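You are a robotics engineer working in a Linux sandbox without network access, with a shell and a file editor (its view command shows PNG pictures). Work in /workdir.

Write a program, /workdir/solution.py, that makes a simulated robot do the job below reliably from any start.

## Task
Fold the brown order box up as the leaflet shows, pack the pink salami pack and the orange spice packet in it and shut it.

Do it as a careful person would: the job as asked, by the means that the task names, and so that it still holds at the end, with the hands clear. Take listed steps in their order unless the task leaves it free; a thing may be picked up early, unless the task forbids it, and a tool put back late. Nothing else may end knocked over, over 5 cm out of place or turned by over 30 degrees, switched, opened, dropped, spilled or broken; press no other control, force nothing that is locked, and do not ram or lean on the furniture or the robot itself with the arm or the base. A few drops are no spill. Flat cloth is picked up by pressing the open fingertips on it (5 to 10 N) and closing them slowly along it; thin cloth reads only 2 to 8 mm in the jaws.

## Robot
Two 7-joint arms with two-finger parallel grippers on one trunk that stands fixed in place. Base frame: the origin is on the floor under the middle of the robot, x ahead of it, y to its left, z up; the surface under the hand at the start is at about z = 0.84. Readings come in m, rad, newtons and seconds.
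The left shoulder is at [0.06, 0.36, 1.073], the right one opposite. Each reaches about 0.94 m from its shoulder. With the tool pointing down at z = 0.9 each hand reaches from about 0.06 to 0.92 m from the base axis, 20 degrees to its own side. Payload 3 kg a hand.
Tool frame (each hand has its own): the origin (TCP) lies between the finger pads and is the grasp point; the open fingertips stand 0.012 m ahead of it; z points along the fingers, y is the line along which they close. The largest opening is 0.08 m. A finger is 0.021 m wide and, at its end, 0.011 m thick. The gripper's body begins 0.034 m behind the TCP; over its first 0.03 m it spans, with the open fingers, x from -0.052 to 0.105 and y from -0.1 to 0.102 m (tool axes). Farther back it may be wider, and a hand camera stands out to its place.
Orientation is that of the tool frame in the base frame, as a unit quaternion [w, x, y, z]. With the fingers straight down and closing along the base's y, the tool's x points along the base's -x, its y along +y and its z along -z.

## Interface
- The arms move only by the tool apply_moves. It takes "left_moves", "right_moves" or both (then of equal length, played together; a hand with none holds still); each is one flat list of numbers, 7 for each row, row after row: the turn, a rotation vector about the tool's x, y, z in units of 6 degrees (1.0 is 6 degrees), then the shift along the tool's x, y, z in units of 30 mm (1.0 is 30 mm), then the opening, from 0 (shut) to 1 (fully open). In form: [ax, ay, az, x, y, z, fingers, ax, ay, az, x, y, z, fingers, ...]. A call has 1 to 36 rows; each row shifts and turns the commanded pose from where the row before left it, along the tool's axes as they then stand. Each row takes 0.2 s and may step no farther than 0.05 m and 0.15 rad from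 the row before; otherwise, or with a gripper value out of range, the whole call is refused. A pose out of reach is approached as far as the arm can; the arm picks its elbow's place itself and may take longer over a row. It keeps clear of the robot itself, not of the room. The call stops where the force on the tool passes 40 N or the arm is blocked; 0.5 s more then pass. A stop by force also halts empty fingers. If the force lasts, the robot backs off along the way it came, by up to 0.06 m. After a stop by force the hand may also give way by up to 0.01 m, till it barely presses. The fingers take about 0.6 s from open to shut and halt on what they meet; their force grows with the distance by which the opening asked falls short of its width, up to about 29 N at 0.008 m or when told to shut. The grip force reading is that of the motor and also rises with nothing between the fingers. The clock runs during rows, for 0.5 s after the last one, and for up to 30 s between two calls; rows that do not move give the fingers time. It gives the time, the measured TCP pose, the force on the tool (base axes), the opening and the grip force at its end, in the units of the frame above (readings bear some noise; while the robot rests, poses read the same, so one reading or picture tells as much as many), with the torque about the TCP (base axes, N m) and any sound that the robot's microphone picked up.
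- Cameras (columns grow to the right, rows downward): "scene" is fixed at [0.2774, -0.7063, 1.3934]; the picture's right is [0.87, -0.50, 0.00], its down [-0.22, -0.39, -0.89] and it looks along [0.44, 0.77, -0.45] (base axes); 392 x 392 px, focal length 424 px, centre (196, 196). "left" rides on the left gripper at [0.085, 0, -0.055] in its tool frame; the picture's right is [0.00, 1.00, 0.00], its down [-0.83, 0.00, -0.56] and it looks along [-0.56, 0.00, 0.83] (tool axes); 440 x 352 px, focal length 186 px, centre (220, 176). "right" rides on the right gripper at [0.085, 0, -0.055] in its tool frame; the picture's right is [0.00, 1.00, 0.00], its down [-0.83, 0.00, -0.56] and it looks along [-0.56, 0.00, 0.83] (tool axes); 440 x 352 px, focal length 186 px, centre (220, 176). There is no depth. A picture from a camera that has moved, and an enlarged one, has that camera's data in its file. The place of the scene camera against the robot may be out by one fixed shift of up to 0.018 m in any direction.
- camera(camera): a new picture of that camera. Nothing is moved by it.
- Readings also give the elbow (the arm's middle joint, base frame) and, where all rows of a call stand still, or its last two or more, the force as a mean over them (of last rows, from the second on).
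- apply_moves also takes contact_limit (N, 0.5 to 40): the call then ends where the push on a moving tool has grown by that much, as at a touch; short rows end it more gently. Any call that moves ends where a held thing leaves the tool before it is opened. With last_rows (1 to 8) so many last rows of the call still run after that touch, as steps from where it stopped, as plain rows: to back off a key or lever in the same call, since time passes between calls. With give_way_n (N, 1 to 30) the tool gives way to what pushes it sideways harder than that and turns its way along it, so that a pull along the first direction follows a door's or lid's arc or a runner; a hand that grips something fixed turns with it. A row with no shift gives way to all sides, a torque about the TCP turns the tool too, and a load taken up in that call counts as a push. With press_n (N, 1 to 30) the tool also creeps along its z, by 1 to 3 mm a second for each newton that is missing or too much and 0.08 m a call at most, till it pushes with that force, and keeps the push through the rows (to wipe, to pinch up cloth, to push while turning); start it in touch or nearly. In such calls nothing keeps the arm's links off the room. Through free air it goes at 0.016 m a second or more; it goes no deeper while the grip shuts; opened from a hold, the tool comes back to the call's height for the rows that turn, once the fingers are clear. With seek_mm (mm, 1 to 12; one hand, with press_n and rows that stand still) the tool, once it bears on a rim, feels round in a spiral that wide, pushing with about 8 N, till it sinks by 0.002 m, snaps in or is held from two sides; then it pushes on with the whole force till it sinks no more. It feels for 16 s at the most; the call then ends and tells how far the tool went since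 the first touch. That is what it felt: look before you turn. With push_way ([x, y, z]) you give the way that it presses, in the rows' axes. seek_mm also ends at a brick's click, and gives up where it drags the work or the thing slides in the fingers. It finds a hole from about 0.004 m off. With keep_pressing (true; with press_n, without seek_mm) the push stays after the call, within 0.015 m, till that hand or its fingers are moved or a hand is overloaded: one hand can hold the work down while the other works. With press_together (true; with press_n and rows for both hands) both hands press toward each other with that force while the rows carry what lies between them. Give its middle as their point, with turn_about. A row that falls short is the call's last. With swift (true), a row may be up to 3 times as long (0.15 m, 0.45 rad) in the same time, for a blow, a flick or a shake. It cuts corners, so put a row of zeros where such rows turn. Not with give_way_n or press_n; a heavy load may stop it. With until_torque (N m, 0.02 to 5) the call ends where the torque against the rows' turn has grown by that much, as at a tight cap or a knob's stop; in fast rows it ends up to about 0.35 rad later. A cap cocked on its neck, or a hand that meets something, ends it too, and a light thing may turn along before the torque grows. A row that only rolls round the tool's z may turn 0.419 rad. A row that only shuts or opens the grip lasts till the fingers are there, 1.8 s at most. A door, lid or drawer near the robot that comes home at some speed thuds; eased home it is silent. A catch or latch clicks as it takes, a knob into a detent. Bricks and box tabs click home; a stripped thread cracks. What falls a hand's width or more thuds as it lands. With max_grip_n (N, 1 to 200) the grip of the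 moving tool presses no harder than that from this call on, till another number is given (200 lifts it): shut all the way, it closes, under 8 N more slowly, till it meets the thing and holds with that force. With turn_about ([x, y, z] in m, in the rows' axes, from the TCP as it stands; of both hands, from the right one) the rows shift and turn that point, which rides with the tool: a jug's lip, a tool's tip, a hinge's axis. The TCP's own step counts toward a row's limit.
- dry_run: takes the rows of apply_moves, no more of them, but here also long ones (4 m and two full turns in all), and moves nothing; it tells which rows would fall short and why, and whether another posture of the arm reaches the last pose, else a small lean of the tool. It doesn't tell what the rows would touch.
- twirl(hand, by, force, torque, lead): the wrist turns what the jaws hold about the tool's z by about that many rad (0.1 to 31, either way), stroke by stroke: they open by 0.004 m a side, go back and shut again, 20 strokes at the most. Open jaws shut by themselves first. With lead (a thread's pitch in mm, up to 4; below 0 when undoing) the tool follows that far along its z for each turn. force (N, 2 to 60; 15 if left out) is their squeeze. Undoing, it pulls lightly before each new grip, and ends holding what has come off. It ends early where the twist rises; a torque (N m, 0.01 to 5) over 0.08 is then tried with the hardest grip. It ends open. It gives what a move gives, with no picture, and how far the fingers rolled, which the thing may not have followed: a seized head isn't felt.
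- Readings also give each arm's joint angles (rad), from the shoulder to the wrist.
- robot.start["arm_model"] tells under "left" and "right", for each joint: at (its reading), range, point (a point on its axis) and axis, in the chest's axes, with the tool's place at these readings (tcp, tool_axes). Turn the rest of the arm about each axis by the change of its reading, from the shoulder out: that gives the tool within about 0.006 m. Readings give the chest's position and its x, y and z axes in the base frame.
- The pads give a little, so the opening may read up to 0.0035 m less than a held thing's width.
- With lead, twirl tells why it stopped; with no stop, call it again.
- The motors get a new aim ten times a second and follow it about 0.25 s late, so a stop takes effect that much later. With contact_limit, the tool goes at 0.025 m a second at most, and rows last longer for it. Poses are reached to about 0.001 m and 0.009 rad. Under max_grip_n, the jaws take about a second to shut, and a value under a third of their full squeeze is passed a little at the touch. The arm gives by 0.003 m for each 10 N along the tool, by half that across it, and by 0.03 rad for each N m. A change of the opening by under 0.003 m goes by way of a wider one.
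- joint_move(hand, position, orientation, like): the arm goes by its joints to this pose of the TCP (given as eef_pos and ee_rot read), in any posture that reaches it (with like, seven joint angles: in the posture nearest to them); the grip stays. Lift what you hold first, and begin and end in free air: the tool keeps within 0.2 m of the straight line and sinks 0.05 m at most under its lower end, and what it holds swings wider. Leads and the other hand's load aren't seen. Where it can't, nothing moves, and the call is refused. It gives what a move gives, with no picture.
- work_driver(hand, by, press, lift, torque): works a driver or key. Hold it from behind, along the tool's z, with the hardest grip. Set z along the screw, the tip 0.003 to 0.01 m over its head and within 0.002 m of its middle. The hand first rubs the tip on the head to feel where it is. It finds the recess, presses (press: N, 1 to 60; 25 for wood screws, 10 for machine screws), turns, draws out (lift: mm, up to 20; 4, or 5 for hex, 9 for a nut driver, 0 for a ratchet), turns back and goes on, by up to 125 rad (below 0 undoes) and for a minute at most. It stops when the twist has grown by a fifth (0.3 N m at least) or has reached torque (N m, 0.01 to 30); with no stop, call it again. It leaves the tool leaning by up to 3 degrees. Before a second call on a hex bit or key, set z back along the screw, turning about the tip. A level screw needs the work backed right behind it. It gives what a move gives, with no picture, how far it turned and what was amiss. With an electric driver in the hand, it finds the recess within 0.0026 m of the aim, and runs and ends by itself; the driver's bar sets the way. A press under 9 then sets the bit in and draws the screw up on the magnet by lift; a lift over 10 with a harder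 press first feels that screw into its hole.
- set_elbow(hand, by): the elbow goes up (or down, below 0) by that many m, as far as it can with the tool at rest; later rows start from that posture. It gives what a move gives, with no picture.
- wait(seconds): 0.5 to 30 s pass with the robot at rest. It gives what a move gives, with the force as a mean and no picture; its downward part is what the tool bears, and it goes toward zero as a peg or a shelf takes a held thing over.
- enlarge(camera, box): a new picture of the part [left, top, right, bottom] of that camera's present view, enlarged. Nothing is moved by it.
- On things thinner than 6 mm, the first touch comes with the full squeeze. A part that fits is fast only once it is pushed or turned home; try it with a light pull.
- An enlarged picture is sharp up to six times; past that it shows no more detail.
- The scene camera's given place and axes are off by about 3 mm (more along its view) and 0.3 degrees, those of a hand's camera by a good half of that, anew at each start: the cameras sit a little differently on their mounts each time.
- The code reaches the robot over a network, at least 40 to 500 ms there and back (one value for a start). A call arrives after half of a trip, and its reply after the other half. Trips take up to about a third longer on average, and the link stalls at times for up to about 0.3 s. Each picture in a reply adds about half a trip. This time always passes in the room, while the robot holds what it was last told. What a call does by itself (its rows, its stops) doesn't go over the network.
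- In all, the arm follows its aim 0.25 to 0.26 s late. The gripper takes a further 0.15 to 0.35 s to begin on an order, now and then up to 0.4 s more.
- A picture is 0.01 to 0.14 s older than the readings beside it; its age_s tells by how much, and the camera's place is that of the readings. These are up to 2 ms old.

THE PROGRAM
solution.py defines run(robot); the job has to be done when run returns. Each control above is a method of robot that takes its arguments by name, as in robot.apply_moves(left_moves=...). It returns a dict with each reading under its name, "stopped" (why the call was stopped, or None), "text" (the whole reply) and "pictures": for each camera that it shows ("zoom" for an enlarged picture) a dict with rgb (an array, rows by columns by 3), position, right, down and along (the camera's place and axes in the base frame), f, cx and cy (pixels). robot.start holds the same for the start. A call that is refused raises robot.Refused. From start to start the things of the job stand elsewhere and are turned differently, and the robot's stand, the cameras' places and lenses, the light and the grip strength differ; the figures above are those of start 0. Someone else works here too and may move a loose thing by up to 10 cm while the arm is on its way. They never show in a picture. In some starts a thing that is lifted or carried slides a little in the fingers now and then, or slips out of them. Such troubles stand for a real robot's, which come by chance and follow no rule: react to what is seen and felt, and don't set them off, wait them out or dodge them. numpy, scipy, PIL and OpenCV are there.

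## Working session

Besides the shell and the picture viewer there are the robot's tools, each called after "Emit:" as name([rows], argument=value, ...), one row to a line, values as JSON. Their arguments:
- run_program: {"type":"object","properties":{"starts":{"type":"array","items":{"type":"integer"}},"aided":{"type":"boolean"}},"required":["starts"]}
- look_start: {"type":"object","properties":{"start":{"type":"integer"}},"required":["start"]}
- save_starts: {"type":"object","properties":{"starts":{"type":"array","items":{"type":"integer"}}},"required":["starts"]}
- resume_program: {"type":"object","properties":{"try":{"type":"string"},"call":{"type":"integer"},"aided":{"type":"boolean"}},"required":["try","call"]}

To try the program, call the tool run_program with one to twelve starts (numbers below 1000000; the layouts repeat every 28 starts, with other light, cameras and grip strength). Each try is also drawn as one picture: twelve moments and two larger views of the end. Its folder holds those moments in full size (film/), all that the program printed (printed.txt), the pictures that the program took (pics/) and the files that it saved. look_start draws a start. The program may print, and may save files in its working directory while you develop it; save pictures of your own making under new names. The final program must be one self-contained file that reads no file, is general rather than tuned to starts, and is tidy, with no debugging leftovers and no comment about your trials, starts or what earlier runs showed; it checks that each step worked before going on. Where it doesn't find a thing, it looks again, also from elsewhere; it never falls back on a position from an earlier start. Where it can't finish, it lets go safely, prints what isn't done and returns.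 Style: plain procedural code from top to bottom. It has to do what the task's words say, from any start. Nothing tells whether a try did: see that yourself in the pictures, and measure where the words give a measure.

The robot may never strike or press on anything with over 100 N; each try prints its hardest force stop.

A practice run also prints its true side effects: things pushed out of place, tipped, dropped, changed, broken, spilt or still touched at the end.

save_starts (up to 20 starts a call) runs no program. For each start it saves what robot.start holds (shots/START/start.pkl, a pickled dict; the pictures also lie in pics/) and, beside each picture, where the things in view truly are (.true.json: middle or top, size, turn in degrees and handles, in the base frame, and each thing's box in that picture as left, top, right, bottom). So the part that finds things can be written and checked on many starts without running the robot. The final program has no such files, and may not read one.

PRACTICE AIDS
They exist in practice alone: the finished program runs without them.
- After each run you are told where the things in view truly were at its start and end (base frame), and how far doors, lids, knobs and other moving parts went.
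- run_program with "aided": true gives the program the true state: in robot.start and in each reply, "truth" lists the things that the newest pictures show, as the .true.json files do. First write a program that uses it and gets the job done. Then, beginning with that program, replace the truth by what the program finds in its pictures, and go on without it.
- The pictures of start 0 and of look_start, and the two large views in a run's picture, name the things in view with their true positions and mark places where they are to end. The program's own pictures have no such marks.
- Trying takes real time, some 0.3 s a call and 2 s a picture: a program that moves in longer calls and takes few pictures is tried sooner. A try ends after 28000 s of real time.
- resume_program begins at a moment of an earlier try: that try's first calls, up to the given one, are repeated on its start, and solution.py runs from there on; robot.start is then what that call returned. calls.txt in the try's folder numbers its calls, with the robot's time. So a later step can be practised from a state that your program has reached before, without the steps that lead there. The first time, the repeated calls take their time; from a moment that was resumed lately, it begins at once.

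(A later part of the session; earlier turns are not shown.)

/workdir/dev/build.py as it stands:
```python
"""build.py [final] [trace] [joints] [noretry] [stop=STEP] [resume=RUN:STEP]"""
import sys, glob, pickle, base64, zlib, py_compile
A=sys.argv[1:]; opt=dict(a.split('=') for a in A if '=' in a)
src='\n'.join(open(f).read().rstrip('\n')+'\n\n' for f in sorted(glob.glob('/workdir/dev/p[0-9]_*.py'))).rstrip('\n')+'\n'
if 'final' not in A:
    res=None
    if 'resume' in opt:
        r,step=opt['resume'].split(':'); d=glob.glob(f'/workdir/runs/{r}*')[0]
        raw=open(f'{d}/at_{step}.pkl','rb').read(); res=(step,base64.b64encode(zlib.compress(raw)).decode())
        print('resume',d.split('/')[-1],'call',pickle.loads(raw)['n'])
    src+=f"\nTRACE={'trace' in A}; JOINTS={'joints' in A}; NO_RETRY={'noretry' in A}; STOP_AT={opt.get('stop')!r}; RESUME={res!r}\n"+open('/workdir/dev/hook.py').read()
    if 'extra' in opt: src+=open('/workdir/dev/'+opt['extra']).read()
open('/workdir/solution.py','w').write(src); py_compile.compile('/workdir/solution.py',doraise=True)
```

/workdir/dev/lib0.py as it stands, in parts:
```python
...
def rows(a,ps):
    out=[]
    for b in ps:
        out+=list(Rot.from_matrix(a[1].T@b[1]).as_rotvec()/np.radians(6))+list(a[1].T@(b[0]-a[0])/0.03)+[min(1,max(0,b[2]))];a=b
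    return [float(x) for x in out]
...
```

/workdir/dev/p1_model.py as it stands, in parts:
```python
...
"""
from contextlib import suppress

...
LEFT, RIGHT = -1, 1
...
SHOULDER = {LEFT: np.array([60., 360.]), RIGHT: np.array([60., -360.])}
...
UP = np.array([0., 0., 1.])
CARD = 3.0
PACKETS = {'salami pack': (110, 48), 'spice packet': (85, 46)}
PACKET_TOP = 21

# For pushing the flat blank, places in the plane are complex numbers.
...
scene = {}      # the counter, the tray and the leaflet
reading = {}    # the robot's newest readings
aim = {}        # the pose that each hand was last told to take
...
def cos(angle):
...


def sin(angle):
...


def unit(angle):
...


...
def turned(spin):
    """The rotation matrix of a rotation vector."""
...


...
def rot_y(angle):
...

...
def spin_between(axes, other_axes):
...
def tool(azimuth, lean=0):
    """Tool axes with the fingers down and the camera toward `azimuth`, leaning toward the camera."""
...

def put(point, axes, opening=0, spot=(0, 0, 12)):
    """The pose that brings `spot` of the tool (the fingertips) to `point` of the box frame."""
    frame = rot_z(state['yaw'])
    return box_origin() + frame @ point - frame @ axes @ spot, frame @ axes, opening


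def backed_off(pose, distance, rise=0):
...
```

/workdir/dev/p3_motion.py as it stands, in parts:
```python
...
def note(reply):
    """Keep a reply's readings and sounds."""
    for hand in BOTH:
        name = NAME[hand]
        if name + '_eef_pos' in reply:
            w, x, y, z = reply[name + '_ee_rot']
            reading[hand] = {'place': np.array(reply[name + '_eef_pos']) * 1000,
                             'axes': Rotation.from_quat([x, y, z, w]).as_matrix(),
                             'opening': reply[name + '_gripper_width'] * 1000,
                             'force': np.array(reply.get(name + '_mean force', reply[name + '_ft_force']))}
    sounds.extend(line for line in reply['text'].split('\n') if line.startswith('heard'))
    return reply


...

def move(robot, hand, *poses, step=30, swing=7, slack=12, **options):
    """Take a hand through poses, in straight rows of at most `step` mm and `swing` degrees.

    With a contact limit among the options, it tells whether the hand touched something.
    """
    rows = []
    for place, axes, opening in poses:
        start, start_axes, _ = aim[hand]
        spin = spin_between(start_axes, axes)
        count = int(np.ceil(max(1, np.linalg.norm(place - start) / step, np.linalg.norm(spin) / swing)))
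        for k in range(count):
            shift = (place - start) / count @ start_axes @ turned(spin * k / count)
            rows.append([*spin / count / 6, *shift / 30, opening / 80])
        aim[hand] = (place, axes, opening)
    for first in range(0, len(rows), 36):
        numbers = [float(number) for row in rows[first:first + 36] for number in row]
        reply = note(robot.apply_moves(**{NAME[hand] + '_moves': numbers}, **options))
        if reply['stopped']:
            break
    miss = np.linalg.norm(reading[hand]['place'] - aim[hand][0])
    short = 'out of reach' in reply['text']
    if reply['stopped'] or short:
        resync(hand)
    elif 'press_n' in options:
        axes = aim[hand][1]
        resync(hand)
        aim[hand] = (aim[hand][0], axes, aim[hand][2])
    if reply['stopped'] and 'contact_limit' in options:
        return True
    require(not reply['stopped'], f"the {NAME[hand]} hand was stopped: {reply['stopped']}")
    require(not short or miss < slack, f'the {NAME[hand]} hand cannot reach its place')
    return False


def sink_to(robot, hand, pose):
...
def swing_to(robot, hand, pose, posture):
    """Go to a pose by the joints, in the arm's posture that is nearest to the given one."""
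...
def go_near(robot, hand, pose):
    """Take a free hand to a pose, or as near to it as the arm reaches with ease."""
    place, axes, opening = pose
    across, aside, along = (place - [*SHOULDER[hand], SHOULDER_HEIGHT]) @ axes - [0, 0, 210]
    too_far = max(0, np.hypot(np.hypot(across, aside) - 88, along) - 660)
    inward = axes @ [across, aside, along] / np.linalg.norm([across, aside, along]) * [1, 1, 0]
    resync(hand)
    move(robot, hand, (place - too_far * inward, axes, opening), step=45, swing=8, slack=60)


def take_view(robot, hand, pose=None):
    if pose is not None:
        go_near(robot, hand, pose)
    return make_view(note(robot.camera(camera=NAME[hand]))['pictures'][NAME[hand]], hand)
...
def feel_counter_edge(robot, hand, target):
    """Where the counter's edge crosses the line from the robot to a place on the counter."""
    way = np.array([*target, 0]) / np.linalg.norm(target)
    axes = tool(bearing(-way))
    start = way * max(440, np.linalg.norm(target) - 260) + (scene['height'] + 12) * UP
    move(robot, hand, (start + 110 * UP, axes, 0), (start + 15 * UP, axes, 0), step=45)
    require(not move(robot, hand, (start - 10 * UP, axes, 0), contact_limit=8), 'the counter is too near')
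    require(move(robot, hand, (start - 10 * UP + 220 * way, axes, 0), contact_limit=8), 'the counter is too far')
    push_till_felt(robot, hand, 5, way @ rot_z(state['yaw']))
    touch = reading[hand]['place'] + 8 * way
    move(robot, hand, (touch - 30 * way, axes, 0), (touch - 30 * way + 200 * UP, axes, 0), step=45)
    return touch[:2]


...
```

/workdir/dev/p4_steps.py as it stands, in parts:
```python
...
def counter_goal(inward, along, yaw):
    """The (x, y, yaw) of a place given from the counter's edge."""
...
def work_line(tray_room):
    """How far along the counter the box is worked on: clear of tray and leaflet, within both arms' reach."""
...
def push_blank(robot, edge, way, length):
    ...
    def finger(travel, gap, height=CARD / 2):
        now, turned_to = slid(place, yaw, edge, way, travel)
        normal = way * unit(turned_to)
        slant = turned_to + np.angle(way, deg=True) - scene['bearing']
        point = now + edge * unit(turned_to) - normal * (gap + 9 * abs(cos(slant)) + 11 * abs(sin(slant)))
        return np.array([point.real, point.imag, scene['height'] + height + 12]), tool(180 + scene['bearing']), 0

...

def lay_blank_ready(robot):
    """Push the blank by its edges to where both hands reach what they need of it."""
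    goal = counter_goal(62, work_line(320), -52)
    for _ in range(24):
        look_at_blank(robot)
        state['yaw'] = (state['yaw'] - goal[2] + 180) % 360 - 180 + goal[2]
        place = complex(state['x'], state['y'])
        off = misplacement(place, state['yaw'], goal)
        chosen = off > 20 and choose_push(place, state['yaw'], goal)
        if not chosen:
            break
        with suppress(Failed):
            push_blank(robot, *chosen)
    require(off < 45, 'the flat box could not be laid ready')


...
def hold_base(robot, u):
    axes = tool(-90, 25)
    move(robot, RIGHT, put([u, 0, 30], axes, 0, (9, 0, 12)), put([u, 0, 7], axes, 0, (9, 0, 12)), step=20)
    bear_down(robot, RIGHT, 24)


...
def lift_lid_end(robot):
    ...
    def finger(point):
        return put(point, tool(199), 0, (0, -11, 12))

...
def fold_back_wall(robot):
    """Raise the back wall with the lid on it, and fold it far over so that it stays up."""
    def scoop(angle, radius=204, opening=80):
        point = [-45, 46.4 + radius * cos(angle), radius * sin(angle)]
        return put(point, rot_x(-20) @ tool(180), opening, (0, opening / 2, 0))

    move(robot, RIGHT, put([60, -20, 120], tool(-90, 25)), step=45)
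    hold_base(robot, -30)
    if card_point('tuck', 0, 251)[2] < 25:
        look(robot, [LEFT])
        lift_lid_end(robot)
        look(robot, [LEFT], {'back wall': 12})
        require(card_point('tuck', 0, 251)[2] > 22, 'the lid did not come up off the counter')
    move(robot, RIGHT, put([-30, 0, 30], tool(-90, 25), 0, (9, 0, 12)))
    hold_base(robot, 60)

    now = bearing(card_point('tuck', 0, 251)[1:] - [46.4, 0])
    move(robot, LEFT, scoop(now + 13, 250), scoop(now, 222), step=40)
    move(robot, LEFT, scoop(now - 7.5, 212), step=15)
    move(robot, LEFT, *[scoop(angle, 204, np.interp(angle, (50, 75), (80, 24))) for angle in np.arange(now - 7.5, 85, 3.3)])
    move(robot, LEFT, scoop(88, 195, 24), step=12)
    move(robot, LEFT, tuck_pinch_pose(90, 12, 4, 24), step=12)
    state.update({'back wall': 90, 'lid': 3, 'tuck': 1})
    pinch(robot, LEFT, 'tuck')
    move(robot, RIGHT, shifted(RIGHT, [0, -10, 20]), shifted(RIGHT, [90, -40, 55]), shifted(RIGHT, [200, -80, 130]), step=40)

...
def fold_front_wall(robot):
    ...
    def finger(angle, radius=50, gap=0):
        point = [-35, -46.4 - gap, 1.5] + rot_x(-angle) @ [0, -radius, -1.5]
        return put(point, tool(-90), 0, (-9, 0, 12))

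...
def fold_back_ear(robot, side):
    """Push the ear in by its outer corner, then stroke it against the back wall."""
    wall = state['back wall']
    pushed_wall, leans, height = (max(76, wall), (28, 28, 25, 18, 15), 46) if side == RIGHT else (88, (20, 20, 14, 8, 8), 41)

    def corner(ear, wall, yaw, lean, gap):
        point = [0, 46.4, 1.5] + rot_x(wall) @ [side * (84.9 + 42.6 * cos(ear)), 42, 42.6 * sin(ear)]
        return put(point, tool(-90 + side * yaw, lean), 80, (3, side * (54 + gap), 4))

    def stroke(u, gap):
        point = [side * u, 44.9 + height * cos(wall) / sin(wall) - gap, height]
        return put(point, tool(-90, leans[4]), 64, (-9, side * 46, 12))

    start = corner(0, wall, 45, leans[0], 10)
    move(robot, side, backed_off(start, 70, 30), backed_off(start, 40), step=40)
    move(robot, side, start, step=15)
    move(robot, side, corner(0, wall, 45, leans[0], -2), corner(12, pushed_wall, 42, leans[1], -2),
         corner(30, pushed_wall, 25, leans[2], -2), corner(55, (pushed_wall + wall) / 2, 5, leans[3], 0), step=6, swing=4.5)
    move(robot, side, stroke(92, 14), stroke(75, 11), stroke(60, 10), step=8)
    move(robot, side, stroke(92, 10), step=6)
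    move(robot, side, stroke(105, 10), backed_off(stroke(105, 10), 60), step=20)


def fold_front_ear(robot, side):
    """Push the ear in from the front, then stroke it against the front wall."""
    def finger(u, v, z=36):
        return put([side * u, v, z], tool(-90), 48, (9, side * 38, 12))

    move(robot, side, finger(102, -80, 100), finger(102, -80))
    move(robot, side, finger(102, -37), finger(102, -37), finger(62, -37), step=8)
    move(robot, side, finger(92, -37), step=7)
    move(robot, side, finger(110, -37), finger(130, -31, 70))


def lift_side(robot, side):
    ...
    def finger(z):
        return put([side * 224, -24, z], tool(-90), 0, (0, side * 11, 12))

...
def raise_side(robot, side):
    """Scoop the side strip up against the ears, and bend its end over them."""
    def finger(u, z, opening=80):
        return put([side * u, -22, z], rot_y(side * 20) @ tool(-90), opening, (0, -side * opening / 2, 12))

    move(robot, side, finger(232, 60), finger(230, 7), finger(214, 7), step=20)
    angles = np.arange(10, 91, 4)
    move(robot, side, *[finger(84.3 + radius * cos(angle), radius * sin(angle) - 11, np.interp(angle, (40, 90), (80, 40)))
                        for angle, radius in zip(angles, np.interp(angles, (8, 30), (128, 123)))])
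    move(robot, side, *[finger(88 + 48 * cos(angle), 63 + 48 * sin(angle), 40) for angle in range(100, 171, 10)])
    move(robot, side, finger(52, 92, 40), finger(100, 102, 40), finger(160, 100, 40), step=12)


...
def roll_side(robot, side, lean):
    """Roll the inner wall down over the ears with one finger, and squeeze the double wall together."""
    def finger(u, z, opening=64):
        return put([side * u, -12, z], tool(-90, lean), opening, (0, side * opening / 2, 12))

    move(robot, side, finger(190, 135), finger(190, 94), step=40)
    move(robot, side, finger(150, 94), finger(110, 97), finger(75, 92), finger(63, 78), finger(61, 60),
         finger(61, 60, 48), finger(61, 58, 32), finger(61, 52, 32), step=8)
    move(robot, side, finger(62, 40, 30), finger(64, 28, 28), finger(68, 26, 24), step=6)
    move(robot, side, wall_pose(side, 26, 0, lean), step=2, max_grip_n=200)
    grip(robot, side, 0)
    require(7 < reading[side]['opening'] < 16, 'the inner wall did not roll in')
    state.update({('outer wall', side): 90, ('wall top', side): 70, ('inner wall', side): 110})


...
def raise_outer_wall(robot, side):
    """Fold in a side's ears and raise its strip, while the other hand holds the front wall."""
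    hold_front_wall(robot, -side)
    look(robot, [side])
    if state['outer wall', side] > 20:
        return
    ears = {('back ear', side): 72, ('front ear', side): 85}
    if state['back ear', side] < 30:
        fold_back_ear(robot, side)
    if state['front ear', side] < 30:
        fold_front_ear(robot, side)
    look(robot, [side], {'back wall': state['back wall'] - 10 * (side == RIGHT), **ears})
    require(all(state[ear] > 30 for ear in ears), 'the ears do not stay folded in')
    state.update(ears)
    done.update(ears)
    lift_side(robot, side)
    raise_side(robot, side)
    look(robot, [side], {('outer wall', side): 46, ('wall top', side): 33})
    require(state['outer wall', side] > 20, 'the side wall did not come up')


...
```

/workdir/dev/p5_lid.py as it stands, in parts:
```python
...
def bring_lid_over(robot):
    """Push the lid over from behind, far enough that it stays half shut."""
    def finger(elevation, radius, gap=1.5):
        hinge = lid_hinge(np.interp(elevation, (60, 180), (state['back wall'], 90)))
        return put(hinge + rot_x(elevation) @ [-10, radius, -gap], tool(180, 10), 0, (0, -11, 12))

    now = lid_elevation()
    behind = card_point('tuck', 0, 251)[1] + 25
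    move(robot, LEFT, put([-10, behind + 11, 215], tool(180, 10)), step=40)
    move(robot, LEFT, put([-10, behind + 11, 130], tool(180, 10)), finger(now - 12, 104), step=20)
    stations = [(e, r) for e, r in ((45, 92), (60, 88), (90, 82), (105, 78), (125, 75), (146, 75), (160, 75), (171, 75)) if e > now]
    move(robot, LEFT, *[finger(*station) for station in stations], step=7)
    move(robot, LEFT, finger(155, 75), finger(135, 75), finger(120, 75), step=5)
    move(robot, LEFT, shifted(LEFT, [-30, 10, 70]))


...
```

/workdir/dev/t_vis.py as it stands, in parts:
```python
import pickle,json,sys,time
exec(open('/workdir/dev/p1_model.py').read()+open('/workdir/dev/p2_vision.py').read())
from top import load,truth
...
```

```bash
cd /workdir; cat > dev/sub.py <<'E'
def sub(f,a,b,n=1):
    f='/workdir/dev/'+{1:'p1_model.py',2:'p2_vision.py',3:'p3_motion.py',4:'p4_steps.py',5:'p5_lid.py'}.get(f,f)
    s=open(f).read(); assert s.count(a)>=1,(f,a)
    if n==1: assert s.count(a)==1,(f,a,s.count(a))
    open(f,'w').write(s.replace(a,b))
E
python3 - <<'E'
exec(open('/workdir/dev/sub.py').read())
sub(1,"CARD = 3.0\n","CARD = 3.0\nNARROW = 4      # the opening of fingers that push as one\nFLANK = 13      # how far their outer faces then are from the middle\n")
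sub(1,"def put(point, axes, opening=0,","def put(point, axes, opening=NARROW,")
sub(3,"""                             'force': np""","""                             'joints': reply[name + '_joint angles'],
                             'force': np""")
sub(3,'''    rows = []
    for place, axes, opening in poses:
        start, start_axes, _ = aim[hand]
        spin = spin_between(start_axes, axes)
        count = int(np.ceil(max(1, np.linalg.norm(place - start) / step, np.linalg.norm(spin) / swing)))
        for k in range(count):
            shift = (place - start) / count @ start_axes @ turned(spin * k / count)
            rows.append([*spin / count / 6, *shift / 30, opening / 80])
        aim[hand] = (place, axes, opening)
    for first''','''    rows, goals = [], []
    for number, (place, axes, opening) in enumerate(poses):
        start, start_axes, _ = aim[hand]
        spin = spin_between(start_axes, axes)
        count = int(np.ceil(max(1, np.linalg.norm(place - start) / step, np.linalg.norm(spin) / swing)))
        for k in range(count):
            shift = (place - start) / count @ start_axes @ turned(spin * k / count)
            rows.append([*spin / count / 6, *shift / 30, opening / 80])
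            goals.append(number)
        aim[hand] = (place, axes, opening)
    for first''')
sub(3,"slack=12, **options):","slack=12, again=True, **options):")
sub(3,'''    With a contact limit among the options, it tells whether the hand touched something.
''','''    With a contact limit among the options, it tells whether the hand touched something.
    After a mere jolt it goes on once, more slowly.
''')
sub(3,'''    if reply['stopped'] and 'contact_limit' in options:
        return True
''','''    if reply['stopped'] and 'contact_limit' in options:
        return True
    jolt = re.search(r'row (\\d+).* limit at 4[01] N', reply['stopped'] or '')
    if jolt and again:
        rest = poses[goals[first + int(jolt[1]) - 1]:]
        return move(robot, hand, *rest, step=step / 2, swing=swing, slack=slack, again=False, **options)
''')
sub(1,"from contextlib","import re\nfrom contextlib")
sub(3,'''step=45, swing=8, slack=60)
''','''step=45, swing=8, slack=60)
    joints = reading[hand]['joints']
    if abs(joints[0]) > 0.6 or abs(joints[2]) > 1.5 or joints[5] < 0.3:
        with suppress(robot.Refused):
            swing_to(robot, hand, aim[hand], [0, 0.2, 0.3 * hand, joints[3], 0, 1.2, 0])
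''')
sub(3,'"""Take a free hand to a pose, or as near to it as the arm reaches with ease."""','"""Take a free hand to a high pose, or as near to it as the arm reaches with ease, in a plain posture."""')
sub(3,"(start + 110 * UP, axes, 0), (start + 15 * UP, axes, 0)","(start + 110 * UP, axes, NARROW), (start + 15 * UP, axes, NARROW)")
sub(3,"(start - 10 * UP, axes, 0)","(start - 10 * UP, axes, NARROW)")
sub(3,"220 * way, axes, 0)","220 * way, axes, NARROW)")
sub(3,"(touch - 30 * way, axes, 0), (touch - 30 * way + 200 * UP, axes, 0)","(touch - 30 * way, axes, NARROW), (touch - 30 * way + 200 * UP, axes, NARROW)")
sub(4,"11 * abs(sin(slant))","FLANK * abs(sin(slant))")
sub(4,"tool(180 + scene['bearing']), 0","tool(180 + scene['bearing']), NARROW")
sub(4,"put([u, 0, 30], axes, 0, (9, 0, 12)), put([u, 0, 7], axes, 0, (9, 0, 12))","put([u, 0, 30], axes, NARROW, (9, 0, 12)), put([u, 0, 7], axes, NARROW, (9, 0, 12))")
sub(4,"tool(199), 0, (0, -11, 12)","tool(199), NARROW, (0, -FLANK, 12)")
sub(4,"move(robot, RIGHT, put([-30, 0, 30], tool(-90, 25), 0, (9, 0, 12)))","move(robot, RIGHT, put([-30, -8, 30], tool(-90, 25)))")
sub(4,"tool(-90), 0, (-9, 0, 12)","tool(-90), NARROW, (-9, 0, 12)")
sub(4,"tool(-90), 0, (0, side * 11, 12)","tool(-90), NARROW, (0, side * FLANK, 12)")
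sub(5,", 0, (0, -11, 12))",", NARROW, (0, -FLANK, 12))",3)
sub(5,"behind + 11,","behind + FLANK,",2)
sub(4,'''    move(robot, RIGHT, put([60, -20, 120], tool(-90, 25)), step=45)
''','''    go_near(robot, RIGHT, put([120, -40, 230], tool(-90, 10)))
    move(robot, RIGHT, put([60, -20, 120], tool(-90, 25)), step=45)
''')
sub(4,'''def lay_blank_ready(robot):
    """Push the blank by its edges to where both hands reach what they need of it."""
    goal = counter_goal(62, work_line(320), -52)
''','''def ready_place():
    """Where the flat blank is to lie: turned so far that the left hand reaches beyond its tuck."""
    for yaw in range(-52, -27, 4):
        goal = counter_goal(62, work_line(320), yaw)
        wrist = complex(*goal[:2]) + (-45 + 313j) * unit(goal[2])
        if abs(wrist - complex(*SHOULDER[LEFT])) < 760:
            break
    return goal


def lay_blank_ready(robot):
    """Push the blank by its edges to where both hands reach what they need of it."""
    goal = ready_place()
''')
sub(4,"scoop(now + 13, 250)","scoop(now + 15, 244)")
# ears
sub(4,'''    pushed_wall, leans, height = (max(76, wall), (28, 28, 25, 18, 15), 46) if side == RIGHT else (88, (20, 20, 14, 8, 8), 41)
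''','''    pushed_wall, leans = (max(76, wall), (28, 28, 25, 18, 15)) if side == RIGHT else (88, (20, 20, 14, 8, 8))
''')
sub(4,"point = [side * u, 44.9 + height * cos(wall) / sin(wall) - gap, height]","point = [side * u, 44.9 + 38 * cos(wall) / sin(wall) - gap, 38]")
sub(4,'''    move(robot, side, stroke(92, 14), stroke(75, 11), stroke(60, 10), step=8)
    move(robot, side, stroke(92, 10), step=6)
    move(robot, side, stroke(105, 10), backed_off(stroke(105, 10), 60), step=20)
''','''    move(robot, side, stroke(92, 15), stroke(62, 14), stroke(48, 9), step=8)
    move(robot, side, stroke(62, 13), stroke(92, 13), step=6)
    move(robot, side, stroke(105, 12), backed_off(stroke(105, 12), 60), step=20)
''')
sub(4,'''    move(robot, side, finger(102, -37), finger(102, -37), finger(62, -37), step=8)
    move(robot, side, finger(92, -37), step=7)
    move(robot, side, finger(110, -37), finger(130, -31, 70))
''','''    move(robot, side, finger(102, -35), finger(102, -35), finger(64, -34), finger(52, -37), step=8)
    move(robot, side, finger(64, -35), finger(92, -35), step=7)
    move(robot, side, finger(110, -35), finger(130, -31, 70))
''')
sub(4,"ears = {('back ear', side): 72,","ears = {('back ear', side): 80,")
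sub(4,'''    def finger(u, z, opening=80):
        return put([side * u, -22, z], rot_y(side * 20) @ tool(-90),''','''    def finger(u, z, opening=80, lean=20):
        return put([side * u, -22, z], rot_y(side * lean) @ tool(-90),''')
sub(4,'''*[finger(88 + 48 * cos(angle), 63 + 48 * sin(angle), 40) for angle in range(100, 171, 10)])
    move(robot, side, finger(52, 92, 40), finger(100, 102, 40), finger(160, 100, 40), step=12)''','''*[finger(88 + 46 * cos(angle), 63 + 46 * sin(angle), 36, angle / 6) for angle in range(100, 171, 10)])
    move(robot, side, finger(52, 92, 36, 28), finger(100, 102, 40), finger(160, 100, 40), step=12)''')
sub(4,'''finger(63, 78), finger(61, 60),
         finger(61, 60, 48), finger(61, 58, 32), finger(61, 52, 32), step=8)''','''finger(63, 78), finger(61, 54), step=8)
    move(robot, side, finger(61, 53, 48), finger(61, 53, 32), finger(61, 50, 32), step=4)''')
E
python3 dev/build.py trace joints noretry; cat dev/t_plan.py | head -40; grep -h scene runs/062*/log.txt | grep edge | cut -c1-260 | awk 'NR%2==1'
```

```text
import sys,time,glob
exec(''.join(open(f).read()+'\n' for f in sorted(glob.glob('/workdir/dev/p[1-4]_*.py'))))
from top import truth
EDGE={14:503,6:585,7:585,17:585,23:620,15:560}
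TRAY={4:(640,-300),11:(640,-140),26:(640,-450)}
rng=np.random.default_rng(0); tot=0
for n in (map(int,sys.argv[1:]) if sys.argv[1:] else range(28)):
    T=truth(n); b=T['brown order box']; scene.update(height=840,bearing=45 if n==1 else 0,edge=EDGE.get(n,530))
    F=rot_z(scene['bearing'])[:2,:2]
    scene['tray']=(np.array(T['small steel tray']['centre'][:2])*1000 if 'small steel tray' in T else np.array(TRAY[n]))@F
    lf=np.array(T['order box leaflet']['centre'][:2])*1000@F if 'order box leaflet' in T else np.array([scene['edge']+350,scene['tray'][1]+30])
    scene['leaflet']=lf+[-100,220]
    place=complex(*b['centre'][:2])*1000; yaw=b['yaw']; goal=counter_goal(62, work_line(320), -52); t0=time.time(); out=[]
    for k in range(16):
        off=misplacement(place,yaw,goal)
        c=off>20 and choose_push(place,yaw,goal)
        if not c: break
        out.append(int(c[2])); place,yaw=slid(place,yaw,*c); e=rng.normal(size=3)*[.04,.04,.02]*c[2]; place+=e[0]+1j*e[1]; yaw+=e[2]
    tot+=k
    print(n,np.round(goal),'pushes',out,'off %.0f'%(off),'%.1fs'%((time.time()-t0)/max(k,1)))
print(tot)
  scene {'height': 839.8, 'bearing': 0.5, 'salami pack': [681.2, -73.3], 'spice packet': [601.0, -75.4], 'edge': 503.8, 'tray': [640.4, -79.7], 'leaflet': [770.0, 5.1]} mount [0.0, 0.0, 0.0, 0.0, 0.0, 0.0, 0.0, 0.0, 0.0, 0.0, 0.0, 0.0] blur 0.00
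  scene {'height': 839.8, 'bearing': -0.2, 'salami pack': [615.7, -201.3], 'spice packet': [654.7, -131.0], 'edge': 503.3, 'tray': [635.8, -163.8], 'leaflet': [791.2, 84.3]} mount [0.0, 0.0, 0.0, 0.0, 0.0, 0.0, 0.0, 0.0, 0.0, 0.0, 0.0, 0.0] blur 0.00
  scene {'height': 839.9, 'bearing': 0.7, 'salami pack': [635.1, 17.1], 'spice packet': [638.1, -63.4], 'edge': 504.2, 'tray': [636.2, -31.4], 'leaflet': [792.2, 166.5]} mount [0.0, 0.0, 0.0, 0.0, 0.0, 0.0, 0.0, 0.0, 0.0, 0.0, 0.0, 0.0] blur 0.00
  scene {'height': 839.9, 'bearing': -0.3, 'salami pack': [750.7, -215.2], 'spice packet': [749.2, -294.3], 'edge': 603.2, 'tray': [751.2, -251.1], 'leaflet': [859.6, -52.2]} mount [0.0, 0.0, 0.0, 0.0, 0.0, 0.0, 0.0, 0.0, 0.0, 0.0, 0.0, 0.0] blur 0.00
  scene {'height': 839.9, 'bearing': 0.4, 'salami pack': [624.4, -49.9], 'spice packet': [620.4, -130.7], 'edge': 503.5, 'tray': [621.7, -95.0], 'leaflet': [800.1, 107.9]} mount [0.0, 0.0, 0.0, 0.0, 0.0, 0.0, 0.0, 0.0, 0.0, 0.0, 0.0, 0.0] blur 0.00
  scene {'height': 840.0, 'bearing': 0.4, 'salami pack': [672.4, -103.3], 'spice packet': [617.0, -43.2], 'edge': 503.7, 'tray': [644.2, -77.3], 'leaflet': [797.4, 172.0]} mount [0.0, 0.0, 0.0, 0.0, 0.0, 0.0, 0.0, 0.0, 0.0, 0.0, 0.0, 0.0] blur 0.00
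```

```bash
cd /workdir; python3 - <<'E'
exec(open('/workdir/dev/sub.py').read())
sub(3,"reply[name + '_joint angles']","reply.get(name + '_joint angles')")
sub('t_plan.py',"goal=counter_goal(62, work_line(320), -52)","goal=ready_place()")
sub('t_plan.py',"EDGE={14:503,6:585,7:585,17:585,23:620,15:560}","EDGE={6:575,7:554,17:575,23:603,15:535}")
sub('t_plan.py',"EDGE.get(n,530)","EDGE.get(n,503)")
sub('t_plan.py',"lf+[-100,220]","lf+[-80,220]")
sub('t_plan.py',"[scene['edge']+350,scene['tray'][1]+30]","[scene['edge']+350,scene['tray'][1]]")
E
cd dev; python3 t_plan.py 23 6 7 17 15 8 13 25; cd ..; python3 dev/build.py trace joints noretry
```

```text
23 [665.  66. -36.] pushes [150, 45, 45] off 7 2.9s
6 [637. 196. -40.] pushes [30, 150, 30, 125] off 4 2.9s
7 [616. 247. -44.] pushes [125, 80, 125] off 6 1.8s
17 [637. 178. -40.] pushes [150, 30] off 4 1.0s
15 [597. 156. -52.] pushes [45, 150, 30] off 8 0.9s
8 [565. 243. -52.] pushes [150, 60, 150, 60, 60] off 5 2.2s
13 [565. 180. -52.] pushes [100, 125, 125, 100] off 11 1.3s
25 [565. 180. -52.] pushes [125, 125, 150, 60] off 8 1.3s
28
```

```bash
cd /workdir; python3 dev/build.py trace joints
```

```text
(no output)
```

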